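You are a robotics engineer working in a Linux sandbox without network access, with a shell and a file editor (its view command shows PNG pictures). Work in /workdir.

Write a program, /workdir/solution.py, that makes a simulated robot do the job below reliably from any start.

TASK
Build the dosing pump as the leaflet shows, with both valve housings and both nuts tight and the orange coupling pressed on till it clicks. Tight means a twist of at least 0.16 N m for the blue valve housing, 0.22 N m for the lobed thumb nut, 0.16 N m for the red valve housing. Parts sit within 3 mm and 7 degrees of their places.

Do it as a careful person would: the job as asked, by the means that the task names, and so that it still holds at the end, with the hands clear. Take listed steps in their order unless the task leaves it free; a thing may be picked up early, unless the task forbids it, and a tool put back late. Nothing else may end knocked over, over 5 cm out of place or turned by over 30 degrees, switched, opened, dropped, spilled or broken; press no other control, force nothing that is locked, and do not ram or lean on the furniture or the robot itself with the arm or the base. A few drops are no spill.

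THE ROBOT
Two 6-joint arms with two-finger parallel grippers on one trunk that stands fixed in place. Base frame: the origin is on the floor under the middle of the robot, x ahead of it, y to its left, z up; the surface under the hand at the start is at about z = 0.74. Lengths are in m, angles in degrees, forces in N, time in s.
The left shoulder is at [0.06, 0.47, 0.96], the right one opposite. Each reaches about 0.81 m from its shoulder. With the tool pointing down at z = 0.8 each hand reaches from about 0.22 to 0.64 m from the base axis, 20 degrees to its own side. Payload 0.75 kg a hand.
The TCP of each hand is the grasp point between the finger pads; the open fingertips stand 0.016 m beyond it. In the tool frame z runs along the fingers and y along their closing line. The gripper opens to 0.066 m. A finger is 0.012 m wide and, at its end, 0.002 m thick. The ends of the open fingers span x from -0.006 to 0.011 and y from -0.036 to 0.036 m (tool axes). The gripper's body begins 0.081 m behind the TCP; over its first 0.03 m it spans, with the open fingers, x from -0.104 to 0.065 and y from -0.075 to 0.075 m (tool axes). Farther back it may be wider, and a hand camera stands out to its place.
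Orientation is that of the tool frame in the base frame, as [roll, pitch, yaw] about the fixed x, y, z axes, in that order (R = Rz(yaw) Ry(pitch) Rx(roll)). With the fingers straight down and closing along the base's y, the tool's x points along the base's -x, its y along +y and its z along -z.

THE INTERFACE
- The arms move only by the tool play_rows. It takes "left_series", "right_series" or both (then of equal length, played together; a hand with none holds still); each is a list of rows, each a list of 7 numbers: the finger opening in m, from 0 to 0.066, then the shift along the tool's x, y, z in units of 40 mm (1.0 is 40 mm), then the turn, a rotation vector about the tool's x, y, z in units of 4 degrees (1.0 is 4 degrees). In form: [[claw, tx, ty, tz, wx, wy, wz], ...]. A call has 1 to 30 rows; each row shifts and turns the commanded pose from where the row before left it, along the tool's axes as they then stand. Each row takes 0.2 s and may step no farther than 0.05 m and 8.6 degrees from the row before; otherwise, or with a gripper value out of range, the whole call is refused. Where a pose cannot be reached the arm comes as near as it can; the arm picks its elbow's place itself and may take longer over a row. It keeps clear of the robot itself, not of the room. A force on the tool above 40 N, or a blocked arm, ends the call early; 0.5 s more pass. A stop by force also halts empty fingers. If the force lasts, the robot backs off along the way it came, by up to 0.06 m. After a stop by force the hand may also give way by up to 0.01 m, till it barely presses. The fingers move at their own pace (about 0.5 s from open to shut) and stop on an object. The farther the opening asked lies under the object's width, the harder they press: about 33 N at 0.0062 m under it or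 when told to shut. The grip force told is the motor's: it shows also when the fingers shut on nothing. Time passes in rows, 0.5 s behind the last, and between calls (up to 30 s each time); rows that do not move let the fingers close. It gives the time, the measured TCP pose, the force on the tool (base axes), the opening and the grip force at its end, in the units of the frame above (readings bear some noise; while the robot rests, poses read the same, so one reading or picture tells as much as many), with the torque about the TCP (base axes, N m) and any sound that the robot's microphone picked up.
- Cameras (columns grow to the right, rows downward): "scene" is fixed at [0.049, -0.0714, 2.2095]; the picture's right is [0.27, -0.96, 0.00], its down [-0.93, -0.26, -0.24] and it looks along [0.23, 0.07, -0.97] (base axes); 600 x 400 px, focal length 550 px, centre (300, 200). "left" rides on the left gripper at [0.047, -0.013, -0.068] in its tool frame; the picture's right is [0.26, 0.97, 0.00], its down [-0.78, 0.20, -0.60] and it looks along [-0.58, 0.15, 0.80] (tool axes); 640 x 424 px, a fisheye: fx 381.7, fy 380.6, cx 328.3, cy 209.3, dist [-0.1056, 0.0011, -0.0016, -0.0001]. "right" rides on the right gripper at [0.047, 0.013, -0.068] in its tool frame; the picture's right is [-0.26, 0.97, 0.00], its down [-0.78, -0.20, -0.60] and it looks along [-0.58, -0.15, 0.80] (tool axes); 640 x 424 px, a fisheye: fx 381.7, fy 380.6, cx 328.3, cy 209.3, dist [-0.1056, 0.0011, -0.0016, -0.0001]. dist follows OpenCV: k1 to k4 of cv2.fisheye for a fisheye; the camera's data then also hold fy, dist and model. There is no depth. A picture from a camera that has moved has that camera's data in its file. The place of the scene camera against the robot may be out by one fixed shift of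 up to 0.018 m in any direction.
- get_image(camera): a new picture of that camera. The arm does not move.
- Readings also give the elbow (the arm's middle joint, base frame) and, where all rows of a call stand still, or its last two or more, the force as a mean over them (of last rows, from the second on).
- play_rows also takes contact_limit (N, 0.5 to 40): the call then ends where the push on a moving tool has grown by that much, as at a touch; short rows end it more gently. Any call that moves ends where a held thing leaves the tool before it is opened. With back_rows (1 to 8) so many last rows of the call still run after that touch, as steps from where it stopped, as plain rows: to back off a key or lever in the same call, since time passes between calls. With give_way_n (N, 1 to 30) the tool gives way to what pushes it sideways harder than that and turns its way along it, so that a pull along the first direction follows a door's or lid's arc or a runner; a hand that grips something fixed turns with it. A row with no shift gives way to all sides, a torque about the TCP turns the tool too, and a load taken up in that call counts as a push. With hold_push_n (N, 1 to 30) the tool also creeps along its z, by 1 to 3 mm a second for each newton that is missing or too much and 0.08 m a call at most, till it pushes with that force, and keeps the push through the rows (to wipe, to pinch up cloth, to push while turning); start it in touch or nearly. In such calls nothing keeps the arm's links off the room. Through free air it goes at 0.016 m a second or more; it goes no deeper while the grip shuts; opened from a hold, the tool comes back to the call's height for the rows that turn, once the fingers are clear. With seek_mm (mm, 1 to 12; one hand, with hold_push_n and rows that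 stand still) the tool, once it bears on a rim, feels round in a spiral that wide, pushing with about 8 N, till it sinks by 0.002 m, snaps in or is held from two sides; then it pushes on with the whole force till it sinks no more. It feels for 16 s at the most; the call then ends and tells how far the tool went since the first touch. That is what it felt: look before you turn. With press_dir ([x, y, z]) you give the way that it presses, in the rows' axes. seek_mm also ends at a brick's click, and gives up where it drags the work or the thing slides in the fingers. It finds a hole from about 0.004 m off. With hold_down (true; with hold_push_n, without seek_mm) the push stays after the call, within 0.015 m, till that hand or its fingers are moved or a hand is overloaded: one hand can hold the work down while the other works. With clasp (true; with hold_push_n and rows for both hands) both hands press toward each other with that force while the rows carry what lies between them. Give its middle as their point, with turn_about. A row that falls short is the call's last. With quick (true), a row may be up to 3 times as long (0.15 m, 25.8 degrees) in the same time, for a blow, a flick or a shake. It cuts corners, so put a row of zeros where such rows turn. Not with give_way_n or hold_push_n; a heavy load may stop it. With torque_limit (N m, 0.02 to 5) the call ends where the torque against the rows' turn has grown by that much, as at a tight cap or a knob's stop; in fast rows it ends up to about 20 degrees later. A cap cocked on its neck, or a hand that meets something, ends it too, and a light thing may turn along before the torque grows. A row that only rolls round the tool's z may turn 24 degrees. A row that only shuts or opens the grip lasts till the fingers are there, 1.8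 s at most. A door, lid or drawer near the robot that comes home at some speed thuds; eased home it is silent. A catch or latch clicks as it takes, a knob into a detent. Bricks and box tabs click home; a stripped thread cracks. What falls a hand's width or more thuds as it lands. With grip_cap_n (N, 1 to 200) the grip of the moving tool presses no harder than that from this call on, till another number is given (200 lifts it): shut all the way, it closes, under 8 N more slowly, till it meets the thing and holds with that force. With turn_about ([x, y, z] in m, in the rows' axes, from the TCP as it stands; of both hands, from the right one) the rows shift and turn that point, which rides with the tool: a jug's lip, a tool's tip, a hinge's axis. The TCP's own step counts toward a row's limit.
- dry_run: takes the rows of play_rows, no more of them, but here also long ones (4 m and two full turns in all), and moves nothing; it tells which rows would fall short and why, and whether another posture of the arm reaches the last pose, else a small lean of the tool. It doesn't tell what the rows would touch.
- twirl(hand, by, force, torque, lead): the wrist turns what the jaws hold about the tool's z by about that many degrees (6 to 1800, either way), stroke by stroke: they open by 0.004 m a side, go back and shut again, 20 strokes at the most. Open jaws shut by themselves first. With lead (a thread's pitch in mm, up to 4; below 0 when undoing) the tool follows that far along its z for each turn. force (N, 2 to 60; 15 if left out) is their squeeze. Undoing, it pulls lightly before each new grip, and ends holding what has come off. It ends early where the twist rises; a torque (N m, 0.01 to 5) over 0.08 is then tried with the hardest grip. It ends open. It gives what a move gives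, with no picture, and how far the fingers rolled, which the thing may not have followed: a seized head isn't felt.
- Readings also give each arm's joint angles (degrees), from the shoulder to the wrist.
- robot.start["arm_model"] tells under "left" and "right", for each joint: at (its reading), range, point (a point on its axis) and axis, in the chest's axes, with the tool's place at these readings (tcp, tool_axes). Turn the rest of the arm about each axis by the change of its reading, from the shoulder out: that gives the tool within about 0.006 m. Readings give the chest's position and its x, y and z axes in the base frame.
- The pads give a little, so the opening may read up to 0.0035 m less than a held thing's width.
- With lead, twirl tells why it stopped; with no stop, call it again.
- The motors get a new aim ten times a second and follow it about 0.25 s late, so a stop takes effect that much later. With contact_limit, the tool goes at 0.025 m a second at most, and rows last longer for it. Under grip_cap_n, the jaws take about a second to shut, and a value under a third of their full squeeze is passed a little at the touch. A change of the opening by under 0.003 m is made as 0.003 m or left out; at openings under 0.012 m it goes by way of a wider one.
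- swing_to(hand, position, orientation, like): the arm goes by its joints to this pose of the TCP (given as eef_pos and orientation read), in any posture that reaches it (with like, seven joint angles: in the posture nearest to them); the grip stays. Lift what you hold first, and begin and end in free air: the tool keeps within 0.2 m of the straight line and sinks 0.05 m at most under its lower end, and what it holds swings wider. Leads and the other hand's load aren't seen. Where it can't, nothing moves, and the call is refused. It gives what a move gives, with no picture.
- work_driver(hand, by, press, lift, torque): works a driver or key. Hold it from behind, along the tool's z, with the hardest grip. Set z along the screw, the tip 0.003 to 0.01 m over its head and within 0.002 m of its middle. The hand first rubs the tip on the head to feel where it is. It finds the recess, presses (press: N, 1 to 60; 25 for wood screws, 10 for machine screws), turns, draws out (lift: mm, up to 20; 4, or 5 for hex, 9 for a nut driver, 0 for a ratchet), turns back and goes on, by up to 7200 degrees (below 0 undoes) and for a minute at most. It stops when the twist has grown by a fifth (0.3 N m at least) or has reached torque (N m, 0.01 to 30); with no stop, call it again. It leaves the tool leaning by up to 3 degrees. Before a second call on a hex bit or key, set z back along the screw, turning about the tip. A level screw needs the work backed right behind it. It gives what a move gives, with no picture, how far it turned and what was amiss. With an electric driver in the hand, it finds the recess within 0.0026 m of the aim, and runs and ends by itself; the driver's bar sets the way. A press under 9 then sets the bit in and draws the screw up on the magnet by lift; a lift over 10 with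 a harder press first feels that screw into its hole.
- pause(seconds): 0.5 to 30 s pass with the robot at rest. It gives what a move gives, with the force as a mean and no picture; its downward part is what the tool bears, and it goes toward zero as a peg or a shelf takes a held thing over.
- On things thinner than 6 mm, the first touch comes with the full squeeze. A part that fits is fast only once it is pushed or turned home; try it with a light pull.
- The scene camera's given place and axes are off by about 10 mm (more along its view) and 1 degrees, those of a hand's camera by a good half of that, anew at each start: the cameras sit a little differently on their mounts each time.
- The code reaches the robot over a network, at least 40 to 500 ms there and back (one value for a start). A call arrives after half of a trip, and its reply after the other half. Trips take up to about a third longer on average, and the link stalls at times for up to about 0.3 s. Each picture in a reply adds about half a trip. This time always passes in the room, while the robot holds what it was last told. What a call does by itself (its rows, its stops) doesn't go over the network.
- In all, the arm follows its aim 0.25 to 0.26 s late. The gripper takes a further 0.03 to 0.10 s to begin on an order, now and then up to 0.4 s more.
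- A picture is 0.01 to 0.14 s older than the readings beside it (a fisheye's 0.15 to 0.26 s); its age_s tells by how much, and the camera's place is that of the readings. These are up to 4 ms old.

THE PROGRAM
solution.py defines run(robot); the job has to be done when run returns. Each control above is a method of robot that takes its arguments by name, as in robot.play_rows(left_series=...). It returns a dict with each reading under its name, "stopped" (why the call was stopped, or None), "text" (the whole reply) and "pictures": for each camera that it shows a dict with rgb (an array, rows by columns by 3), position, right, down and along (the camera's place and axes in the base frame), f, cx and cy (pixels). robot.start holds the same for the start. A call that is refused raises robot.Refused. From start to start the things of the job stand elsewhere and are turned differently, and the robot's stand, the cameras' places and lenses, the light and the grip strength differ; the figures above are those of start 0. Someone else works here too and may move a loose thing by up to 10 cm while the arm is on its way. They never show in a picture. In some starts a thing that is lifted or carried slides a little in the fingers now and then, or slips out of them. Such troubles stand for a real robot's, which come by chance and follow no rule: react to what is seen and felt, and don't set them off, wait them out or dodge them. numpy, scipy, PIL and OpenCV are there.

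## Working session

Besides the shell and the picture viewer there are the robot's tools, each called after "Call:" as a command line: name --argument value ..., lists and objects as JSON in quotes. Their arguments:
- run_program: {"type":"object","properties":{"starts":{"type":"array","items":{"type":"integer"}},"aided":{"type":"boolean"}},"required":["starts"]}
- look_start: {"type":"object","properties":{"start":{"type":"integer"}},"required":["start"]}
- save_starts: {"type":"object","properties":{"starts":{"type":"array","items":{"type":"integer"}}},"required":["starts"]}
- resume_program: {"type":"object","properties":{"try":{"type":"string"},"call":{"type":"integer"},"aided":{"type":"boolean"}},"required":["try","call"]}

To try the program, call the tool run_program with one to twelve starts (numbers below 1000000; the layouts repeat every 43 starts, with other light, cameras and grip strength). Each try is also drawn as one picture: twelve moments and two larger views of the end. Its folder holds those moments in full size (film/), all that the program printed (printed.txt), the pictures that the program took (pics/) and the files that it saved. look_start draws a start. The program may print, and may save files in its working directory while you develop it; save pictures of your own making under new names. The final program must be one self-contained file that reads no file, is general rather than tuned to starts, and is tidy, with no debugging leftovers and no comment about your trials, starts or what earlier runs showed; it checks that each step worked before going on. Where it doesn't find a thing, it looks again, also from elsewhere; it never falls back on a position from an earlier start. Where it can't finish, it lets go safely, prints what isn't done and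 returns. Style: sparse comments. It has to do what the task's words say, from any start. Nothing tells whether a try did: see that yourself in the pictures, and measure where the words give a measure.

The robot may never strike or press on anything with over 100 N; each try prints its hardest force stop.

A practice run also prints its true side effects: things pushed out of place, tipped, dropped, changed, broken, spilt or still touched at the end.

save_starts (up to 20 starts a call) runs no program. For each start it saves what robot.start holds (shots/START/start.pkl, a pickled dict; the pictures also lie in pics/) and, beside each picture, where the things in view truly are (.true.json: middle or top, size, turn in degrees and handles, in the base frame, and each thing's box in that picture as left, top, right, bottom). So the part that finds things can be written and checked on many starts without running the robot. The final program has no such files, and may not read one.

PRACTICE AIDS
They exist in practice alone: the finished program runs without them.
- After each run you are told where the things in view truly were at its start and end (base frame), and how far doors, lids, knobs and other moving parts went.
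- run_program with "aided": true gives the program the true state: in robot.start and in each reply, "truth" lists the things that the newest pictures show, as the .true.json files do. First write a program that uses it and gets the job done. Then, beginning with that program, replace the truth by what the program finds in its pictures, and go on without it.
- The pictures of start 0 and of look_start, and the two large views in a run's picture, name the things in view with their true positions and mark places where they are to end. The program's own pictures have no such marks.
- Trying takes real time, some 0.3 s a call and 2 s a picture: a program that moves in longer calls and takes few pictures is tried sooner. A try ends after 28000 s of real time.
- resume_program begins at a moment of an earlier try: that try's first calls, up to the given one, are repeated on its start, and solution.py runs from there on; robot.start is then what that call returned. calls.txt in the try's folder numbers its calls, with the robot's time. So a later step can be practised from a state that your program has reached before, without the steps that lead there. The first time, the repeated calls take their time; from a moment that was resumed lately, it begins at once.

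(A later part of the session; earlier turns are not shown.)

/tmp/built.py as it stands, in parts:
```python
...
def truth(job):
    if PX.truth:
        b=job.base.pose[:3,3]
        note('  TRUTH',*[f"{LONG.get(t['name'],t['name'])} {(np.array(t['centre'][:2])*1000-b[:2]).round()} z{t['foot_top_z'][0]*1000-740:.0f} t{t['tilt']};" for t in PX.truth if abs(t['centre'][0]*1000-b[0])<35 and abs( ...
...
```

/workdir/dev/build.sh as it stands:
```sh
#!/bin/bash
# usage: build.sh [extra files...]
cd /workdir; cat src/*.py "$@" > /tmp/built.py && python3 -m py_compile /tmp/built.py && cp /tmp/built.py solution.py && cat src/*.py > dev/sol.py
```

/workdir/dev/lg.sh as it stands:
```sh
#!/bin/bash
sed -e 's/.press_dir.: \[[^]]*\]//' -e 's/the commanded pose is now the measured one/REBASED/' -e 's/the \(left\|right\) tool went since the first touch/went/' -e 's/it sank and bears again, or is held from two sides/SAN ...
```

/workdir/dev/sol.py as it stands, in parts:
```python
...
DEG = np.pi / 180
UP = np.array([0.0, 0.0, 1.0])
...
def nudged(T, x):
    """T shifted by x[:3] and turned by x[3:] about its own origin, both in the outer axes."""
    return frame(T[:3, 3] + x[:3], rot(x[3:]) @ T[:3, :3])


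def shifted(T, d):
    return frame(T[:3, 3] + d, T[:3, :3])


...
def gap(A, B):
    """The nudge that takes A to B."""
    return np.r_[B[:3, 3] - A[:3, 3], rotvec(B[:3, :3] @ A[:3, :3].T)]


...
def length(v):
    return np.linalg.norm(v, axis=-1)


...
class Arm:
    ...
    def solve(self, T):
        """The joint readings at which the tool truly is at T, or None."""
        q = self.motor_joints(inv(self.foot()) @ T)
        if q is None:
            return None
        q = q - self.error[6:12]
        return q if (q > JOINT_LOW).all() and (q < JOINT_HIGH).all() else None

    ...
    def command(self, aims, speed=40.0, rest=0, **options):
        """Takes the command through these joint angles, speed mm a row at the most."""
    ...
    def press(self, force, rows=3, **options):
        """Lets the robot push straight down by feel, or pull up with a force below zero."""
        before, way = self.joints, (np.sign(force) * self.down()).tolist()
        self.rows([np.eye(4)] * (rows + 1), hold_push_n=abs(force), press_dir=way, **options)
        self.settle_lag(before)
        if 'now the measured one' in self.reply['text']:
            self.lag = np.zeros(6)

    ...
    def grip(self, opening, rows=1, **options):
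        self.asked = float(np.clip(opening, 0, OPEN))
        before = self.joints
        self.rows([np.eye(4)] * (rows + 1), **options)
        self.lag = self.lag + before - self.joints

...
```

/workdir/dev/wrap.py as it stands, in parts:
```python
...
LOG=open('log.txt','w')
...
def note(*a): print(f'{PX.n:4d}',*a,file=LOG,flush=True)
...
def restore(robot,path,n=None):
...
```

```bash
cd /workdir/dev; ./lg.sh 055_start71 230 | awk '/MOVE cage/{f=1} f' | grep -v "base support\|approach [0-9]" | head -120
```

```text
 273 MOVE cage left cost 6.1 at [351. 122. 752.] to [424. 168. 789.]
 277   look cage support 0.84 patch 0.95 [-0.1  0.4] tilt 7 [-50.  29. 101.   0.  43.  -6.]
 284   shut 23.4 14.1 support 0.72 [-0.3  0.2] [ 4.   0.5 10.7]
 287   hold 23.4 n 172 support 0.97 fav 0.33 [-0.2  0.4  0. ] [ 0.  -0.6 -0. ] est lean 0.1 foot [349.6 124.5 764.5]
 287   short 0
 290   hold 23.4 n 172 support 0.94 fav 0.33 [-0.   0.4  0.1] [ 0.  -0.1 -0. ] est lean 0.8 foot [423.8 166.2 826. ]
 294   approach True 5 off [-0.4  0.8 18.1] tilt [-0.2 -0.3 -0.1] F [1.1 0.3 2.1] t 411.4
 298   approach True 5 off [-0.6  0.8  4.1] tilt [-0.  -0.2  0.2] F [0.7 0.7 2.5] t 414.6
 299   press off [ 1.2 -0.6  1.3] tilt [-0.2 -0.5  0.2] F [-3.   1.4 10.1] t 416.1
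 300   hold 23.4 n 172 support 0.94 fav 0.33 [ 0.3  0.4 -0.1] [ 0.  1. -0.] est lean 0.5 foot [425.6 166.1 790. ]
 304   gauge cage support 0.74 [-1.   1.1  1.9] z 51.1 own 0.94
 304 MOVE cage left cost 7.4 at [568. 106. 752.] to [424. -39. 789.]
 308   look cage support 0.77 patch 0.97 [-0.6  0.7] tilt 21 [-35.  51.  61.  -4.  47.   7.]
 314   shut 23.4 16.2 support 0.64 [0.9 1. ] [ 4.5  0.5 12.3]
 317   hold 23.3 n 157 support 0.97 fav 0.33 [ 0.   0.4 -0. ] [-0. -0.  0.] est lean 0.2 foot [568.5 108.6 767. ]
 317   short 0
 320   hold 23.3 n 157 support 0.92 fav 0.33 [ 0.   0.4 -0.1] [-0.  0.  0.] est lean 1.3 foot [425.9 -39.1 825.5]
 323   approach True 4 off [-0.2  0.1 17.4] tilt [-0.  -0.1  0.1] F [ 1.  -2.1  1.4] t 441.9
 326   approach True 4 off [-0.6  1.3  5.2] tilt [0.2 0.4 0.2] F [-0.3 -0.7  1.5] t 444.4
 327   press off [ 1.9 -1.4  2.4] tilt [-0.3 -0.4 -0. ] F [-1.7  1.3  6.5] t 446.0
 328     >> {'hold_push_n': 4, , 'seek_mm': 3} went: [0.0092, 0.0015, 0.001]
 328   seek off [10.9 -0.3  3.4] tilt [-1.1 -0.  -0.1] F [-4.2  3.9  4.4] t 456.8
 331   hold 23.3 n 157 support 0.87 fav 0.60 [ 4.3  0.4 -3.4] [-0.  15.9  0. ] est lean 16.2 foot [430.2 -30.8 803.8]
 332 TROUBLE the cage has slid in the fingers
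 337   hold 23.3 n 157 support 0.87 fav 0.33 [ 0.1  0.3 -0.1] [ 0. -0. -0.] est lean 0.8 foot [279.7 122.4 768.2]
 337   bare 1.00 of 99
 342   touch off [ 1.2 -1.   0.4] tilt [-0.3 -0.4 -0. ] F [-1.5  1.5  2.1] t 476.4
 346 MOVE cage right cost 8.3 at [279. 123. 752.] to [425. -37. 790.]
 353   look cage support 0.83 patch 0.87 [ 0.9 -0.8] tilt -13 [ 68.  61.  42.   7.  65. 147.]
 359   shut 23.0 16.3 support 0.70 [0.5 0.4] [3.7 0.5 8.6]
 362   hold 23.0 n 135 support 0.89 fav 0.33 [0.1 0.2 0. ] [-0.   0.2 -0. ] est lean 0.2 foot [280.9 121.  766.2]
 362   short 0
 365   hold 22.9 n 135 support 0.92 fav 0.33 [-0.1  0.3  0.1] [ 0.  -0.2  0. ] est lean 0.9 foot [424.  -35.7 824.2]
 370   approach True 6 off [-1.  -0.4 18.1] tilt [ 0.3 -0.2  0. ] F [-6.1 -6.2  2.8] t 515.5
 376   approach False 7 off [ 3.3  0.7 13.6] tilt [ 0.7 -0.7 -0.3] F [15.6 12.6 15.5] t 520.2
 377   press off [-5.8 -4.4 20.6] tilt [-1.1  1.4  0.2] F [ 1.4  0.3 10.8] t 522.5
 378     >> {'hold_push_n': 4, , 'seek_mm': 3} went: [-0.0034, -0.0085, -0.0108] | stop3: SANK; REBASED
 378   seek off [-10.4 -14.   10.3] tilt [-4.2  4.3  1.2] F [4.  2.  4.6] t 529.1
 381   hold 22.9 n 135 support 0.87 fav 0.33 [-0.   0.2  0.1] [-0.  0. -0.] est lean 6.4 foot [414.3 -53.3 811. ]
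 386   approach True 6 off [-0.3  0.  18. ] tilt [-1.   1.2  0.4] F [2.4 1.5 1.6] t 536.4
 400   approach False 15 off [ 0.2 -0.1  7.1] tilt [-0.8  0.7  0.2] F [2.5 2.  8.2] t 547.6
 401   press off [-1.3 -0.6  8.3] tilt [-1.   1.2  0.4] F [2.7 1.8 8.7] t 549.4
 402     >> {'hold_push_n': 4, , 'seek_mm': 3} went: [-0.0005, 0.0017, 0.0003]
 402   seek off [-2.3  0.3  8.8] tilt [-2.7  1.5  3. ] F [-5.3 -7.7  5.8] t 566.2
 403   hold 22.9 n 135 support 0.93 fav 0.33 [-0.1  0.2  0. ] [ 0.  -0.3 -0. ] est lean 3.2 foot [423.5 -38.9 797.5]
 404   press off [-2.2  0.1  8.7] tilt [-3.   1.2  3. ] F [-3.8 -8.4  4. ] t 568.7
 405     >> {'hold_push_n': 4, , 'seek_mm': 3} went: [0.0024, 0.0029, -0.0009]
 405   seek off [0.4 2.9 7.9] tilt [-3.   1.2  2.9] F [2.5 1.1 8.7] t 585.5
 406   hold 22.9 n 135 support 0.88 fav 0.33 [-0.2  0.2  0. ] [-0.  -0.3 -0. ] est lean 3.3 foot [426.4 -36.1 796.8]
 407   press off [-0.2  1.4  7.9] tilt [-3.5  1.2  2.9] F [ 0.1 -1.4  3.2] t 588.0
 409   hold 22.9 n 135 support 0.90 fav 0.33 [0.1 0.3 0. ] [ 0.  0. -0.] est lean 4.6 foot [420.7 -37.2 805.9]
 415   approach False 7 off [-0.6 -1.6 16.7] tilt [-3.   3.1  0.9] F [-4.2 -3.   0.5] t 595.5
 423   approach False 9 off [-0.1 -0.2  7.2] tilt [-2.5  2.6  1.1] F [-2.5 -2.  13.7] t 602.2
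 424   press off [-1.3 -0.8  8. ] tilt [-3.1  3.4  1.2] F [-5.9 -5.   5.2] t 604.0
 425     >> {'hold_push_n': 4, , 'seek_mm': 3} went: [0.0034, -0.002, 0.0029]
 425   seek off [ 1.9 -3.2 11. ] tilt [-3.8  4.2  1.7] F [-9.1 -7.2  2.3] t 620.8
 426   hold 22.9 n 135 support 0.85 fav 0.33 [ 0.1  0.3 -0.1] [0.  0.2 0. ] est lean 5.8 foot [426.7 -43.  800.6]
 427   press off [ 1.9 -1.7  9.5] tilt [-3.4  4.4  1.5] F [0.  5.1 4.7] t 623.5
 428     >> {'hold_push_n': 4, , 'seek_mm': 3} went: [0.0019, -0.0032, -0.0051] | stop3: SANK; REBASED
 428   seek off [ 3.7 -4.9  4.3] tilt [-3.7  4.5  1.2] F [3.7 3.7 4.2] t 636.2
 431   hold 22.8 n 135 support 0.31 fav 0.33 [ 0.1 -0.  -0.2] [0.  0.7 0. ] est lean 6.8 foot [426.7 -47.  803.3]
 442   approach False 12 off [ 0.4 -1.5 15.4] tilt [-4.   4.   1.4] F [-2.  -1.6  0.2] t 648.6
 449   approach False 8 off [ 0.5 -1.2  7.4] tilt [-3.7  3.7  1.4] F [2.9 2.9 0.5] t 654.3
 450   press off [2. 2. 2.] tilt [-3.   3.3  1.4] F [2.9 0.9 9.8] t 656.1
 451   press off [1.9 1.7 1.9] tilt [-3.   3.4  1.3] F [-4.7 -3.   5.4] t 657.5
 452     >> {'hold_push_n': 4, , 'seek_mm': 3} went: [0.0, 0.0005, -0.0006]
 452   seek off [1.8 2.6 1.5] tilt [-3.1  4.   2.6] F [ 4.8  8.3 12.5] t 674.3
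 453   hold 22.8 n 135 support 0.60 fav 0.33 [ 0.4  0.2 -0.2] [ 0.  1. -0.] est lean 5.5 foot [427.5 -37.6 791.2]
 457   gauge cage support 0.82 [0.1 0.4 2.5] z 51.8 own 0.87
 457   TRUTH seat [ -2. 105.] z33 t0; cage [  -1. -100.] z50 t0; seat [ -1. -99.] z33 t0; ball [ -2. 105.] z48 t3; cage [ -3. 105.] z50 t0;
 457 CHECKPOINT cage t 678.5 clock 23:12:52 cpu 74
 457 MOVE blue left cost 6.5 at [489. 368. 765.] to [426. 166. 776.]
 463   look blue support 0.76 patch 0.95 [-0.1  0.3] tilt 14 [-13.  21. 110.  -1.  35.   4.]
 470   shut 40.9 22.3 support 0.78 [0.8 1.6] [ 0.8  0.5 12.1]
 473   hold 40.9 n 334 support 0.99 fav 0.33 [-0.4  0.5  0.1] [ 0.1 -0.7 -0. ] est lean 0.2 foot [489.  369.9 764.8]
 473   short 0
 476   hold 40.9 n 334 support 0.97 fav 0.33 [-0.   0.5  0. ] [ 0. -0. -0.] est lean 1.7 foot [430.5 166.4 835. ]
 480   approach True 5 off [-1.5  0.8 39.6] tilt [-0.   0.2 -0. ] F [-1.2  0.3  2.2] t 707.7
 485   approach True 6 off [-0.5  0.8  6.5] tilt [-0.  -0.2  0.2] F [0.7 0.9 0.7] t 712.2
 486   press off [-0.3 -0.3  0.2] tilt [-0.1 -0.   0.2] F [-3.5  3.8 11.7] t 714.0
 487   hold 40.9 n 334 support 0.97 fav 0.33 [ 0.1  0.5 -0. ] [ 0.   0.2 -0. ] est lean 0.2 foot [424.8 166.  775.2]
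 488   stroke 115 [-11.2   7.1   4.2] [-0.29 -0.2   0.1 ] 40.8
 488   started off [-1.8 -0.1 -0.9] tilt [   0.     0.5 -114.7] F [-11.2   7.1   4.2] t 718.8
 493   gauge blue support 0.72 [-0.1 -0.  -0.2] z 34.7 own 0.97
 495   strokes left 7.2 -39.91488828045579 100.00000000000001
 503   stroke 100 [-11.2   6.5   4.5] [-0.12 -0.16  0.06] 40.9
 510   stroke 99 [-12.1   7.5   4.4] [-0.19 -0.14  0.07] 41.3
 521   stroke 100 [-10.    6.    4.2] [-0.01 -0.07  0.08] 41.1
 528   stroke 100 [-8.1  4.4 -2.4] [-0.22 -0.25  0.1 ] 41.1
 535   stroke 100 [-4.   0.3  0. ] [-0.21 -0.33  0.08] 41.3
 543   stroke 100 [-8.2  4.3 -3.1] [-0.3 -0.1  0.1] 40.8
 549     >> {'torque_limit': 0.25} heard: thud
 549   stroke 99 [-4.1  2.5  0.1] [-0.05 -0.06  0.09] 41.4
 556   stroke 100 [-5.5  1.2 -0.7] [ 0.01 -0.15  0.08] 40.8
 563   stroke 100 [-7.1  2.5 -0.7] [-0.25 -0.25  0.1 ] 41.3
 570     >> {'torque_limit': 0.25} stop9: the torque grew by the amount asked; REBASED
 570   stroke 62 [ 0.3 -1.2  7.3] [ 0.12  0.13 -0.19] 41.1
 572   tighten 63.6 [-0.7 -0.8  0.1] [0.06 0.38 0.39] 40.7 [ 0.  -1.  -0.9 -0.2  0.1  0. ]
 573   tighten 64.9 [-4.9  1.4 -0.2] [-0.13 -0.15  0.74] 40.8 [ 0.1 -1.  -1.  -0.1  0.1  0. ]
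 575   tight True after 1077
 578   gauge blue support 0.75 [0.1 0.2 0.8] z 29.8 own 0.97
 578   TRUTH seat [ -1. 105.] z33 t0; ball [ -1. 105.] z48 t3; cage [ -1. 105.] z50 t0; blue [ -1. 105.] z29 t0;
 578 CHECKPOINT blue t 859.2 clock 23:16:21 cpu 86
 578 RELAY red left cost 24.1 at [279. 390. 761.] to [262. -93. 761.] lean 90
 582   look red support 0.82 patch 0.83 [-0.7  0.4] tilt -4 [-16.   1. 143.  -6.  38. -56.]
 589   shut 41.4 22.7 support 0.64 [-0.2 -0.6] [ 5.8  0.5 10.5]
 591   hold 41.4 n 430 support 0.88 fav 0.33 [-0.   0.5 -0. ] [ 0.  -0.1 -0. ] est lean 90.0 foot [301.3 413.7 784.4]
 594   hold 41.4 n 430 support 0.88 fav 0.33 [0.  0.5 0. ] [0.  0.1 0. ] est lean 89.6 foot [264.7 -90.9 787.9]
 594   bare 0.97 of 36
 598   touch off [-0.2  0.3 -0.2] tilt [ 0.  -0.1 -0. ] F [-3.3  8.1  2.2] t 892.3
 602 RELAY red right cost 16.8 at [262. -59. 761.] to [ 422. -260.  740.] lean 0
 608   look red support 0.74 patch 0.67 [6.7 0.3] tilt -37 [ 69.  60.  48. -13. 106. -23.]
 611   look red support 0.78 patch 0.67 [0.2 0.2] tilt -36 [ 69.  60.  48. -13. 106. -25.]
 618   shut 41.2 22.1 support 0.68 [0.5 0.9] [3.4 0.5 9.4]
 621   hold 41.2 n 355 support 0.86 fav 0.33 [-0.   0.4  0.1] [-0.  0.  0.] est lean 90.5 foot [267.7 -93.  786.5]
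 625   hold 41.2 n 355 support 0.74 fav 0.33 [-0.   0.4  0.1] [-0.  -0.2  0. ] est lean 1.4 foot [ 423.8 -254.4  769.7]
 625   bare 1.00 of 34
 630   touch off [0.1 0.3 1.3] tilt [ 0.1  0.1 -0.1] F [-4.6 -4.5  3.2] t 938.0
 634 MOVE red right cost 7.1 at [ 422. -260.  774.] to [425. -39. 775.]
 638   look red support 0.70 patch 0.79 [1.9 0.8] tilt 8 [ 31.  17. 109.  -0.  45.   4.]
```

```bash
cd /workdir/dev; for r in 055_start64 055_start66 055_start68 055_start72 049_start93; do echo $r; ./lg.sh $r 150 | awk '/MOVE cage/{f=1} /CHECKPOINT cage/{f=0} f' | grep "press off\|seek off"; done; cat > m2.py <<'E'
def run(robot):
    r = robot.start
    hand = next(n for n in ('left','right') if 0.018 < r[n+'_grip_width'] < 0.03)
    def show():
        out = robot.get_image(camera=hand)
        print([(t['name'], t['centre'], t['tilt']) for t in out['truth'] if t['name'] in ('ball cage','valve seat')])
    show()
    robot.play_rows(**{hand+'_series': [[0.033,0,0,0,0,0,0]]*3})
    robot.pause(seconds=1)
    show()
E
cp m2.py ../solution.py; head -5 ../runs/055_start64/calls.txt
```

```text
055_start64
 180   press off [ 1.7 -0.9  3.7] tilt [-0.5 -0.5  0.2] F [-1.5  1.4  5.1] t 275.6
 181   seek off [ 1.4 -2.3  2. ] tilt [-0.1 -0.   0.3] F [-1.2  1.9 -0.7] t 282.5
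 211   press off [ 1.1 -1.   2. ] tilt [ 0.1 -0.2  0.1] F [-2.6  5.7  5.5] t 319.6
 212   press off [ 1.2 -1.1  2. ] tilt [ 0.  -0.2  0.1] F [0.  1.3 8. ] t 321.1
 213   seek off [ 1.2 -2.1  1.2] tilt [ 0.  -0.3  1. ] F [-5.4 11.8  3.6] t 337.9
055_start66
 231   press off [0.9 1.4 0.3] tilt [ 0.1 -0.4 -0.1] F [-0.3  0.4 11.2] t 330.1
 264   press off [ 0.9 -1.3  3.8] tilt [-0.4 -0.3  0. ] F [-1.9  1.7  6.2] t 368.0
 265   seek off [ 0.  -3.3  1.3] tilt [-0.8 -0.5  0.4] F [-5.3  4.   4.4] t 384.9
055_start68
 217   press off [ 1.3 -1.1  0.8] tilt [-0.3 -0.2  0. ] F [ 1.3 -0.6 14.7] t 327.9
 253   press off [0.7 1.2 4. ] tilt [ 0.3 -0.2  0.1] F [-0.2 -0.8  7.6] t 376.3
 254   seek off [-1.5 -1.5  1.4] tilt [ 0.6 -0.5 -0.1] F [-2.8 -2.4 -0.1] t 388.0
055_start72
 386   press off [0.8 0.1 0.5] tilt [ 0.1 -0.   0. ] F [1.  1.  5.7] t 687.3
 439   press off [-0.4 -1.8  3.2] tilt [-0.1 -0.   0.1] F [-2.9  1.4  6.2] t 760.3
 440   seek off [-0.4 -1.7 -0.9] tilt [-0.   0.3 -0.4] F [-2.9  0.2  6.1] t 777.2
049_start93
 263   press off [1.2 0.9 3.6] tilt [ 0.4 -0.6  0.1] F [-1.1  0.3  5.4] t 391.8
 264   seek off [2.5 3.3 3.7] tilt [-0.3  0.3  0. ] F [-7.8 -7.3  6.1] t 408.6
 266   press off [2.4 2.2 2.9] tilt [-1.4  0.9 -0. ] F [-10.3  -8.1   3.8] t 410.9
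 267   seek off [ 1.1 -0.2  1.4] tilt [-0.8  0.8  0.7] F [-4.1 -1.7  6.9] t 427.7
 305   press off [ 1.5 -0.2  1. ] tilt [-0.4 -0.4  0.1] F [-6.1  5.8  7. ] t 470.0
1 1.4 s play_rows
2 6.2 s play_rows
3 8.5 s play_rows
4 9.0 s get_image
5 11.1 s play_rows
```

Call:
resume_program --try "055_start64" --call 180 --aided true

```text
start 64: the program ran to its end; ended at 279 s after 4 calls; force stops 0; side effects: none; picture: runs/056_start64/film.png
truly, at the start (base frame, m): valve seat middle [0.377, 0.368, 0.75], turned -128.0 degrees; valve ball middle [0.45, -0.007, 0.748], turned -179.0 degrees; ball cage middle [0.341, 0.446, 0.751], turned -77.0 degrees; brass spacer middle [0.223, -0.29, 0.745], turned 78.0 degrees; valve seat middle [0.449, 0.31, 0.75], turned -25.0 degrees; valve ball middle [0.315, 0.057, 0.748], turned -43.0 degrees; ball cage middle [0.272, 0.346, 0.751], turned 130.0 degrees; brass spacer middle [0.453, 0.027, 0.745], turned -2.0 degrees; barrel seal middle [0.243, 0.137, 0.744], turned -16.0 degrees; pump barrel middle [0.419, 0.234, 0.777], turned -3.0 degrees; pump piston middle [0.234, 0.049, 0.805], turned 82.0 degrees; rod gland middle [0.357, -0.386, 0.757], turned -156.0 degrees; pump yoke middle [0.42, -0.27, 0.745], turned -18.0 degrees; stroke sleeve middle [0.52, 0.006, 0.751], turned 50.0 degrees; blue valve housing middle [0.266, 0.423, 0.765], turned 43.0 degrees; lobed thumb nut middle [0.302, -0.282, 0.752], turned -113.0 degrees
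truly, at the end (base frame, m): valve seat middle [0.38, 0.152, 0.783], turned -155.0 degrees; valve ball middle [0.38, -0.052, 0.796], turned 138.0 degrees; ball cage middle [0.38, 0.152, 0.801], turned -156.0 degrees; brass spacer middle [0.223, -0.29, 0.745], turned 78.0 degrees; valve seat middle [0.38, -0.052, 0.783], turned 94.0 degrees; valve ball middle [0.38, 0.152, 0.796], turned 12.0 degrees; brass spacer middle [0.453, 0.027, 0.745], turned -2.0 degrees; barrel seal middle [0.243, 0.137, 0.744], turned -16.0 degrees; pump barrel middle [0.419, 0.234, 0.777], turned -3.0 degrees; pump piston middle [0.234, 0.049, 0.805], turned 82.0 degrees; rod gland middle [0.357, -0.386, 0.757], turned -156.0 degrees; pump yoke middle [0.42, -0.27, 0.745], turned -18.0 degrees; stroke sleeve middle [0.52, 0.006, 0.751], turned 50.0 degrees; lobed thumb nut middle [0.302, -0.282, 0.752], turned -113.0 degrees; red valve housing middle [0.424, 0.457, 0.761], turned -25.0 degrees; lobed thumb nut middle [0.276, -0.043, 0.752], turned 25.0 degrees
[('valve seat', [0.38, 0.152, 0.783], 0), ('ball cage', [0.381, 0.151, 0.803], 1), ('valve seat', [0.38, -0.052, 0.783], 0), ('ball cage', [0.272, 0.346, 0.751], 0)]
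[('valve seat', [0.38, 0.152, 0.783], 0), ('ball cage', [0.38, 0.152, 0.801], 0), ('valve seat', [0.38, -0.052, 0.783], 0), ('ball cage', [0.272, 0.346, 0.751], 0)]
```

Call:
resume_program --try "055_start66" --call 264 --aided true

```text
start 66: the program ran to its end; ended at 371 s after 4 calls; force stops 0; side effects: none; picture: runs/057_start66/film.png
truly, at the start (base frame, m): valve seat middle [0.433, 0.303, 0.75], turned -89.0 degrees; valve ball middle [0.413, 0.2, 0.748], turned -173.0 degrees; ball cage middle [0.284, 0.006, 0.751], turned 129.0 degrees; brass spacer middle [0.225, -0.183, 0.745], turned -66.0 degrees; valve seat middle [0.286, -0.049, 0.75], turned 149.0 degrees; valve ball middle [0.448, 0.019, 0.748], turned -6.0 degrees; ball cage middle [0.25, 0.234, 0.751], turned 134.0 degrees; brass spacer middle [0.423, -0.25, 0.745], turned -118.0 degrees; barrel seal middle [0.274, 0.09, 0.744], turned -174.0 degrees; pump barrel middle [0.552, 0.429, 0.777], turned 22.0 degrees; pump piston middle [0.337, -0.373, 0.805], turned -114.0 degrees; rod gland middle [0.413, -0.328, 0.757], turned 90.0 degrees; pump yoke middle [0.239, -0.331, 0.745], turned -85.0 degrees; stroke sleeve middle [0.387, -0.169, 0.751], turned -165.0 degrees; blue valve housing middle [0.353, 0.459, 0.765], turned -46.0 degrees; lobed thumb nut middle [0.521, -0.321, 0.752], turned 106.0 degrees
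truly, at the end (base frame, m): valve seat middle [0.38, 0.102, 0.783], turned -63.0 degrees; valve ball middle [0.38, 0.102, 0.796], turned 163.0 degrees; ball cage middle [0.379, -0.102, 0.801], turned 115.0 degrees; brass spacer middle [0.225, -0.183, 0.745], turned -66.0 degrees; valve seat middle [0.38, -0.102, 0.783], turned 111.0 degrees; valve ball middle [0.38, -0.102, 0.796], turned 28.0 degrees; ball cage middle [0.38, 0.102, 0.801], turned 105.0 degrees; brass spacer middle [0.423, -0.25, 0.745], turned -118.0 degrees; barrel seal middle [0.274, 0.09, 0.744], turned -174.0 degrees; pump piston middle [0.337, -0.373, 0.805], turned -114.0 degrees; rod gland middle [0.413, -0.328, 0.757], turned 90.0 degrees; pump yoke middle [0.271, -0.332, 0.745], turned -85.0 degrees; stroke sleeve middle [0.387, -0.169, 0.751], turned -165.0 degrees; lobed thumb nut middle [0.521, -0.321, 0.752], turned 106.0 degrees; lobed thumb nut middle [0.304, -0.135, 0.752], turned 93.0 degrees; rod coupling middle [0.453, -0.159, 0.752], turned 42.0 degrees
[('valve seat', [0.38, 0.102, 0.783], 0), ('ball cage', [0.379, -0.102, 0.801], 0), ('valve seat', [0.38, -0.102, 0.783], 0), ('ball cage', [0.381, 0.1, 0.803], 3)]
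[('valve seat', [0.38, 0.102, 0.783], 0), ('ball cage', [0.379, -0.102, 0.801], 0), ('valve seat', [0.38, -0.102, 0.783], 0), ('ball cage', [0.38, 0.102, 0.801], 0)]
```

Call:
resume_program --try "055_start68" --call 253 --aided true

```text
start 68: the program ran to its end; ended at 380 s after 4 calls; force stops 0; side effects: none; picture: runs/058_start68/film.png
truly, at the start (base frame, m): valve seat middle [0.505, 0.051, 0.75], turned -43.0 degrees; valve ball middle [0.608, 0.117, 0.748], turned 152.0 degrees; ball cage middle [0.388, 0.366, 0.751], turned 157.0 degrees; brass spacer middle [0.406, -0.458, 0.745], turned -116.0 degrees; valve seat middle [0.602, 0.354, 0.75], turned -99.0 degrees; valve ball middle [0.355, 0.009, 0.748], turned -61.0 degrees; ball cage middle [0.236, -0.059, 0.751], turned 41.0 degrees; brass spacer middle [0.34, -0.408, 0.745], turned -47.0 degrees; barrel seal middle [0.535, 0.337, 0.744], turned 179.0 degrees; pump barrel middle [0.515, 0.264, 0.777], turned 82.0 degrees; pump piston middle [0.343, -0.051, 0.805], turned 141.0 degrees; rod gland middle [0.323, -0.327, 0.757], turned 94.0 degrees; pump yoke middle [0.508, -0.472, 0.745], turned -133.0 degrees; stroke sleeve middle [0.539, -0.1, 0.751], turned -77.0 degrees; blue valve housing middle [0.274, 0.01, 0.765], turned 42.0 degrees; lobed thumb nut middle [0.473, -0.247, 0.752], turned -100.0 degrees
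truly, at the end (base frame, m): valve seat middle [0.43, -0.152, 0.783], turned -135.0 degrees; valve ball middle [0.43, 0.052, 0.796], turned 133.0 degrees; ball cage middle [0.43, 0.052, 0.801], turned 99.0 degrees; brass spacer middle [0.406, -0.458, 0.745], turned -116.0 degrees; valve seat middle [0.43, 0.052, 0.783], turned -141.0 degrees; valve ball middle [0.43, -0.152, 0.796], turned 71.0 degrees; ball cage middle [0.43, -0.152, 0.801], turned -68.0 degrees; barrel seal middle [0.535, 0.337, 0.744], turned 179.0 degrees; pump barrel middle [0.515, 0.264, 0.777], turned 82.0 degrees; pump piston middle [0.343, -0.051, 0.805], turned 141.0 degrees; rod gland middle [0.323, -0.327, 0.757], turned 94.0 degrees; pump yoke middle [0.508, -0.472, 0.745], turned -133.0 degrees; stroke sleeve middle [0.539, -0.1, 0.751], turned -77.0 degrees; blue valve housing middle [0.274, 0.01, 0.765], turned 42.0 degrees; lobed thumb nut middle [0.473, -0.247, 0.752], turned -100.0 degrees; red valve housing middle [0.52, 0.139, 0.761], turned -83.0 degrees
[('valve seat', [0.43, -0.152, 0.783], 0), ('ball cage', [0.43, 0.052, 0.801], 0), ('valve seat', [0.43, 0.052, 0.783], 0), ('ball cage', [0.431, -0.151, 0.804], 1)]
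[('valve seat', [0.43, -0.152, 0.783], 0), ('ball cage', [0.43, 0.052, 0.801], 0), ('valve seat', [0.43, 0.052, 0.783], 0), ('ball cage', [0.43, -0.152, 0.801], 0)]
```

```bash
cd /workdir/dev; python3 - <<'E'
import json
last={}
for n,t,T in map(json.loads,open('/workdir/runs/055_start71/truth.jsonl')):
    if 300<n<720:
        s=[(x['name'][6:10] if x['name'][0]=='v' else 'cage',[round(v*1000) for v in x['centre']],x['tilt']) for x in T if x['name'] in('valve seat','ball cage','valve ball') and x['centre'][1]<0.15]
        if s!=last: print(n,t,s)
        last=s
E
grep -c thud ../runs/0[45]*/log.txt | grep -v ":0"
```

```text
304 420.1 [('ball', [425, -37, 796], 15), ('cage', [567, 108, 751], 0), ('seat', [425, -37, 783], 0)]
314 431.5 [('ball', [425, -37, 796], 15), ('cage', [568, 109, 752], 0), ('seat', [425, -37, 783], 0)]
317 434.4 [('ball', [425, -37, 796], 15), ('cage', [569, 110, 778], 0), ('seat', [425, -37, 783], 0)]
320 438.4 [('ball', [425, -37, 796], 15), ('cage', [427, -38, 836], 1), ('seat', [425, -37, 783], 0)]
331 459.0 [('ball', [432, -32, 799], 34), ('cage', [435, -30, 815], 16), ('seat', [427, -35, 787], 27)]
337 471.1 [('ball', [432, -32, 799], 34), ('cage', [279, 124, 779], 0), ('seat', [427, -35, 787], 27)]
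353 497.0 [('ball', [432, -32, 799], 34), ('cage', [279, 124, 751], 0), ('seat', [427, -35, 787], 27)]
359 502.6 [('ball', [432, -32, 799], 34), ('cage', [279, 124, 752], 0), ('seat', [427, -35, 787], 27)]
362 505.7 [('ball', [432, -32, 799], 34), ('cage', [279, 123, 777], 0), ('seat', [427, -35, 787], 27)]
365 510.3 [('ball', [432, -32, 799], 34), ('cage', [423, -34, 836], 1), ('seat', [427, -35, 787], 27)]
381 531.1 [('ball', [525, -1, 748], 120), ('cage', [415, -50, 823], 6), ('seat', [426, -36, 788], 67)]
403 566.2 [('ball', [525, -1, 748], 120), ('cage', [423, -36, 809], 4), ('seat', [425, -36, 788], 53)]
406 585.5 [('ball', [525, -1, 748], 120), ('cage', [426, -33, 808], 4), ('seat', [426, -34, 788], 47)]
409 589.2 [('ball', [525, -1, 748], 120), ('cage', [420, -34, 817], 5), ('seat', [426, -36, 788], 37)]
426 620.8 [('ball', [525, -1, 748], 120), ('cage', [427, -40, 812], 6), ('seat', [427, -37, 789], 33)]
431 638.0 [('ball', [525, -1, 748], 120), ('cage', [427, -44, 815], 9), ('seat', [425, -36, 783], 0)]
453 674.3 [('ball', [525, -1, 748], 120), ('cage', [428, -35, 802], 7), ('seat', [426, -36, 784], 7)]
457 678.5 [('ball', [525, -1, 748], 120), ('cage', [425, -37, 801], 0), ('seat', [425, -36, 783], 0)]
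553 820.9 [('ball', [525, -1, 748], 120), ('cage', [529, 68, 751], 180), ('seat', [503, -34, 750], 0)]
../runs/041_start59/log.txt:1
../runs/043_start45/log.txt:3
../runs/043_start48/log.txt:1
../runs/043_start54/log.txt:3
../runs/043_start56/log.txt:4
../runs/046_start87/log.txt:4
../runs/046_start93/log.txt:2
../runs/046_start99/log.txt:2
../runs/047_start105/log.txt:1
../runs/047_start87/log.txt:2
../runs/047_start94/log.txt:1
../runs/049_start141/log.txt:1
../runs/049_start91/log.txt:1
../runs/055_start71/log.txt:1
```

```bash
cd /workdir/runs; grep -H "  look " 04[169]_*/log.txt 05[35]_*/log.txt | awk '{if ($8<0.35 || $6<0.45) print $1,$2,$4,$6,$8,$9,$10,$11}' | sed 's/.log.txt://' | head -90; grep -h "  look " 04[169]_*/log.txt 05[35]_*/log.txt | wc -l
```

```text
041_start45 235 cage 0.33 0.39 [-4.4 11.3] tilt
041_start45 519 red 0.26 0.39 [0.3 8. ]
041_start45 531 red 0.15 0.09 [-1.8 1.2] tilt
041_start45 541 red 0.30 -0.07 [-1.4 -0.1] tilt
041_start45 551 red 0.29 -0.14 [-1.1 -0.4] tilt
041_start47 585 piston 0.68 0.10 [-0.4 0.7] tilt
041_start50 625 seal 0.43 0.83 [-0.2 0.3] tilt
041_start53 722 barrel 0.22 -0.34 [ 9.3 -5.9]
041_start53 735 barrel 0.12 0.01 [ 4.9 10.
041_start53 883 barrel 0.13 -0.44 [11.4 -5.8] tilt
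041_start54 717 piston 0.67 0.34 [0.2 0.7] tilt
041_start59 600 barrel 0.62 0.17 [-0.4 1.3] tilt
041_start59 867 nut 0.37 0.65 [-0.2 -0.3] tilt
041_start60 739 barrel 0.01 -0.21 [-0.1 0.2] tilt
041_start60 797 piston 0.76 0.00 [-1.1 0.7] tilt
041_start62 950 nut 0.00 0.00 [0. 0.] tilt
046_start102 78 seat 0.02 -0.03 [-6.4 10.8] tilt
046_start87 694 barrel 0.69 0.24 [-0.1 0.2] tilt
046_start97 99 seat 0.00 0.00 [ 2.2 -1.1]
049_start129 576 barrel 0.71 0.25 [-0.3 -0.5] tilt
049_start132 559 seal 0.00 0.00 [0. 0.] tilt
049_start141 76 seat 0.00 0.00 [0. 0.] tilt
049_start141 588 barrel 0.68 0.27 [-1.5 1.4] tilt
049_start87 757 barrel 0.77 0.23 [-0.4 0.4] tilt
049_start91 292 blue 0.00 -0.01 [0. 0.] tilt
053_start20 763 barrel 0.00 0.00 [0. 0.] tilt
053_start22 201 cage 0.00 0.00 [0. 0.] tilt
053_start23 47 seat 0.00 0.00 [0. 0.] tilt
053_start23 647 piston 0.75 0.34 [-0. 0.3] tilt
053_start24 724 barrel 0.02 -0.07 [ 3.4 -0.9]
053_start26 755 piston 0.54 0.00 [5.8 5. ]
053_start26 758 piston 0.65 0.00 [-3.4 -5.8] tilt
053_start26 761 piston 0.70 0.00 [ 1.1 -0.2]
053_start28 982 nut 0.00 0.00 [0. 0.] tilt
055_start117 131 ball 0.28 0.52 [0.2 1.4] tilt
055_start20 782 piston 0.80 -0.05 [-0.7 0.3] tilt
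055_start72 260 ball 0.48 -0.00 [ 4.7 -11.3]
055_start72 263 ball 0.50 -0.18 [10.1 -0.1] tilt
055_start72 266 ball 0.39 0.06 [7.8 2.1] tilt
055_start72 309 ball 0.00 0.00 [0. 0.] tilt
1205
```

```bash
cd /workdir/runs; grep -H "DRAG" */log.txt | sed 's/.log.txt://' | cut -c1-170; ../dev/lg.sh 055_start72 200 | grep -B12 -m2 "DRAG" | cut -c1-220
```

```text
037_start7 127 DRAG [-25. -25.   0.] right 32.9 [-27.3 -22.8  -0.7] [-0.6  1.9 -0.6]
039_start7  88 DRAG [-25.  25.   0.] right 32.9 [ 0.3  0.3 -0.1] [ 1.2  1.3 -1.6]
039_start7 120 DRAG [-35.   0.   0.] right 32.9 [-28.4  -7.8  -0.9] [ 1.7  1.1 -1. ]
041_start50  87 DRAG [-25. -25.   0.] right 33.0 [-26.3 -21.5  -0.4] [ 4.6  3.6 -1.2]
046_start93  89 DRAG [-25. -25.   0.] right 33.0 [-27.8 -22.7  -0.3] [ 2.2  0.6 -3.3]
046_start93 664 DRAG [9. 7. 0.] left 33.0 [ 1.   1.9 -0.1] [-2.8  2.9  2.3]
049_start93  86 DRAG [-25. -25.   0.] right 33.0 [-25.7 -22.4  -1. ] [ 4.2  6.1 -1.6]
053_start24  88 DRAG [-14. -14.   0.] right 32.800000000000004 [-14.7 -11.3  -0.4] [ 2.3  4.  -0.1]
053_start28  66 DRAG [-14.  14.   0.] right 33.0 [-0.3  3.5 -0.1] [ -3.7 -11.2   1.4]
053_start28  96 DRAG [-14.  14.   0.] right 33.0 [-0.3  4.5 -0.6] [-2.8 -7.9 -0.2]
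053_start28 123 DRAG [-18.   8.   0.] right 33.0 [-7.4 -1.  -0.3] [-1.6 -6.9 -0.6]
055_start109  59 DRAG web [35. -0.  0.] right 50.8 [32.7 -0.5 -0. ] [-1.7 -1.2 -0.4]
055_start66  59 DRAG web [35. -0.  0.] right 50.8 [31.8 -0.5 -0.3] [-1.4 -1.3  0.9]
055_start67  86 DRAG boss [-18.  -8.   0.] right 32.9 [-14.8  -8.2  -0.5] [ 2.7  2.3 -6. ]
055_start67 146 DRAG boss [-35.   0.   0.] right 32.9 [-31.2  -6.7  -0.6] [-0.1 -2.3 -0.3]
055_start67 195 DRAG boss [18.  6.  0.] left 32.9 [-0.1  0.  -0.1] [-0.5  6.8 -0.2]
055_start67 248 DRAG boss [18.  7.  0.] right 32.9 [14.3  6.4 -0.9] [2.4 5.  2.1]
055_start71  68 DRAG boss [-14.  14.   0.] right 32.9 [-0.9  4.9 -0.9] [ 3.3  4.  -2.6]
055_start71  95 DRAG boss [-14.  14.   0.] right 32.9 [-1.3  5.6 -0.1] [-0.9 -3.3  0.3]
055_start71 125 DRAG boss [-14.  14.   0.] right 32.9 [-2.1  5.2 -0.2] [-2.7 -3.1 -0.1]
055_start72 276 DRAG boss [ -8. -18.   0.] right 0.0 [0. 0. 0.] [3.4 2.9 0.8]
055_start72 302 DRAG boss [-13. -32.   0.] right 33.0 [-17.2 -31.3  -0. ] [ 3.3  3.1 -2.6]
055_start72 325 DRAG boss [ 6. 10.  0.] right 33.0 [ 0.4  0.7 -0.4] [-17.8  -9.   -5.1]
055_start72 402 DRAG boss [ 5. 10.  0.] right 33.0 [ 0.3 -0.  -0.4] [-13.5  -7.5  -3.7]
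055_start72 464 DRAG boss [16. 23.  0.] right 33.0 [ 1.1  1.6 -0.2] [11.6  7.   4.5]
055_start72 748 DRAG boss [ 7. 12.  0.] right 33.0 [ 0.5  0.3 -0.2] [-2.9 -3.  -0.5]
055_start72 923 DRAG boss [ 7. 12.  0.] right 33.0 [ 0.5  0.3 -0.2] [-8.6 -4.9 -2.4]
 248   gauge ball 0.56 bore 0.57
 254   found ball 1 [531.  28. 748.] score 0.47 False
 257   found ball 2 [405. -10. 748.] score 0.72 False
 257 MOVE ball right cost 7.4 at [406. -10. 748.] to [ 419. -260.  790.]
 260   look ball support 0.48 patch -0.00 [  4.7 -11.3] tilt 0 [ 53.  59.  43.  -3.  79. -41.]
 263   look ball support 0.50 patch -0.18 [10.1 -0.1] tilt 0 [ 53.  57.  49.  -3.  76. -41.]
 266   look ball support 0.39 patch 0.06 [7.8 2.1] tilt 0 [ 52.  59.  44.  -3.  78. -42.]
 269     >> {} stop2: the force on the tool passed its limit at 40 N (the readings are from after the stop); REBASED
 269   approach 3 [ -0.7  -2.5 -24.4  -1.3   0.7   0. ]
 269 TROUBLE the fingers did not get round the ball
 273   base support 0.70 n 559 [11.5 10.9  1.7] z 0.4 yaw 0.7
 275     >> {} stop2: the force on the tool passed its limit at 40 N (the readings are from after the stop); REBASED
 276 DRAG boss [ -8. -18.   0.] right 0.0 [0. 0. 0.] [3.4 2.9 0.8]
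 280   base support 0.80 n 706 [ 0.1  0.6 -0.3] z 0.1 yaw 0.7
 284   base support 0.73 n 1150 [-0.2  0.2  1.3] z 1.4 yaw 0.8
 302 DRAG boss [-13. -32.   0.] right 33.0 [-17.2 -31.3  -0. ] [ 3.3  3.1 -2.6]
```

```bash
cd /workdir/runs; ../dev/lg.sh 055_start71 200 | awk '$1>=44 && $1<=160' | cut -c1-200; sed -n 50,70p 055_start71/calls.txt | tr '\n' ';'; cat ../dev/m_drop.py | head -30
```

```text
  44 survey 20 []
  44   TRUTH
  44 CHECKPOINT survey t 78.0 clock 23:00:36 cpu 16
  48   base support 0.72 n 853 [0.3 0.2 1.5] z 1.5 yaw -0.6
  67     >> {} stop2: the arm was blocked; REBASED
  68 DRAG boss [-14.  14.   0.] right 32.9 [-0.9  4.9 -0.9] [ 3.3  4.  -2.6]
  73   base support 0.74 n 950 [-0.3 -0.2  0.2] z 1.7 yaw -0.5
  77   base support 0.74 n 791 [ 0.  -0.1 -0.3] z 1.4 yaw -0.5
  94     >> {} stop2: the arm was blocked; REBASED
  95 DRAG boss [-14.  14.   0.] right 32.9 [-1.3  5.6 -0.1] [-0.9 -3.3  0.3]
 100   base support 0.75 n 931 [-0.5  0.1  0.2] z 1.6 yaw -0.4
 104   base support 0.74 n 1135 [ 0.5 -0.2 -0.5] z 1.1 yaw -0.2
 124     >> {} stop2: the arm was blocked; REBASED
 125 DRAG boss [-14.  14.   0.] right 32.9 [-2.1  5.2 -0.2] [-2.7 -3.1 -0.1]
 130   base support 0.71 n 1296 [-0.6  0.2  0.4] z 1.5 yaw -0.1
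 130 RELAY ball left cost 13.3 at [487.  19. 748.] to [550. 420. 740.] lean 0
 135   look ball support 0.72 patch 0.49 [-0.2  0.3] tilt 35 [-35.  60.  50. -38.  64.  86.]
 144   approach 10 [ 0.8 -0.8  0.2  0.1 -0.3  0.1]
 146   shut 14.7 9.9 support 0.87 [0.1 0.8] [ 3.   0.5 11.8]
 149   hold 14.7 n 48 support 0.54 fav 0.33 [-0.1  0.3 -0.1] [-0. -0. -0.] est lean 0.5 foot [485.1  21.8 765.2]
 152   hold 14.7 n 48 support 0.78 fav 0.33 [-0.   0.2  0. ] [-0. -0. -0.] est lean 1.6 foot [549.5 416.  764.3]
 152   bare 1.00 of 121
 157   touch off [-0.3 -0.3  0.4] tilt [-0.2 -0.2  0.1] F [-7.6 -0.3  4.2] t 243.9
50 109.4 s play_rows;51 110.2 s play_rows;52 111.0 s play_rows;53 111.8 s play_rows;54 112.6 s play_rows;55 114.1 s play_rows;56 115.2 s play_rows;57 116.2 s play_rows;58 117.2 s play_rows;59 118.2 s play_rows;60 119.2 s play_rows;61 120.2 s play_rows;62 121.4 s play_rows;63 122.4 s play_rows;64 123.4 s play_rows;65 124.3 s play_rows;66 125.3 s play_rows;67 126.8 s play_rows;68 127.5 s play_rows;69 128.3 s play_rows;70 129.3 s play_rows;def run(robot):
    job=fresh(robot); job.survey(); stage(job,'survey')
    rng=np.random.default_rng(int(abs(job.base.middle[0]*1000))%9973); t0=time.time()
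    kinds=['nut','cage','seat','blue','gland','coupling','piston','barrel','spacer','sleeve','red','ball','yoke','seal']
    P=np.array([3,2,2,2,2,2,2,2,1,1,1,1,.5,.5]); order=rng.choice(kinds,7,False,P/P.sum())
    for kind in order:
        try:
            job.recover(); job.find_strays()
            opts=[]
            for b in [b for b in job.loose if b.kind==kind]:
                s=job.start(b,job.room(b)); m=Move(job.arms,s,s); opts.append((m.cost,b,m))
            c,body,m=min(opts,key=front,default=(99,None,None))
            if c>16: continue
            note('MOVE',kind,m.arm.name); job.pick(body,m); arm=m.arm
            for _ in range(50):
                p=np.r_[job.base.middle[:2]+rng.uniform(-1,1,2)*[120,350],TABLE+rng.uniform(50,130)+GRIPS[kind][1]]
                T=frame(p,rot(rng.normal(0,.15,3))@arm.pose[:3,:3])
                if arm.solve(T) is not None and pose_cost(arm,T,job.room(body),laden(arm,OPEN),20)<10 and length(p[:2]-job.base.middle[:2])>130: break
            else: T=shifted(arm.pose,50*UP)
            job.go(arm,T); body.pose=arm.pose@arm.grasp; note('DROP',kind,body.pose[:3,3].round(),'lean %.0f'%(lean(body.pose)/DEG))
            arm.held=None; arm.grip(OPEN,rows=6); job.lose(body); old=list(job.loose)
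            job.last_views=[]; job.find_strays()
            new=[b for b in job.loose if b not in old and b.kind==kind]
            name={v:k for k,v in LONG.items()}[kind]
            note('RESULT',kind,[(b.middle.round().tolist(),round(lean(b.pose)/DEG),round(heading(b.pose[:,2])/DEG)) for b in new],'truth',[((np.array(t['centre'])*1000).round().tolist(),t['tilt'],t.get('turn')) for t in PX.truth if t['name']==name])
            for k,v in enumerate(job.last_views): snap(f'way{k}',v,job.bodies)
            job.last_views=[]
            for b in new:
                for _ in range(3):
                    if lean(b.pose)<.3: break
```

```bash
cd /workdir/dev; cat > m2.py <<'E'
def run(robot):
    job=restore(robot,'/workdir/runs/055_start71/ck_survey.pkl',54)
    arm=job.arms[1]; arm.note(robot.start); job.arms[0].note(robot.start); arm.lag=np.zeros(6); arm.asked=0
    arm.grip(0,grip_cap_n=33); note(arm.opening,arm.force)
    for shift,up in (((-14,14,0),3),((14,20,0),3),((0,-34,0),3),((20,25,0),5)):
        start=arm.pose
        goal=shifted(arm.pose,np.array(shift)+up*UP)
        for _ in range(20):
            miss=gap(arm.pose,goal)
            aim=arm.solve(nudged(arm.pose,miss*min(0.6,8/length(miss[:3]))))
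            if length(miss[:2])<4 or aim is None or not arm.command([aim+arm.lag],speed=6): break
            note(shift,(gap(start,arm.pose)/[1,1,1,DEG,DEG,DEG]).round(1),arm.force,(arm.lag/DEG).round(1))
        arm.command([arm.joints]); note('end',(gap(start,arm.pose)/[1,1,1,DEG,DEG,DEG]).round(1),arm.force)
        arm.press(1); note('down',(gap(start,arm.pose)/[1,1,1,DEG,DEG,DEG]).round(1),arm.force)
    LOG.flush(); print(open('log.txt').read())
E
cd /workdir; echo $(( $(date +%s)+170*60 )) > dev/deadline; dev/build.sh dev/wrap.py dev/m2.py
```

```text
(no output)
```

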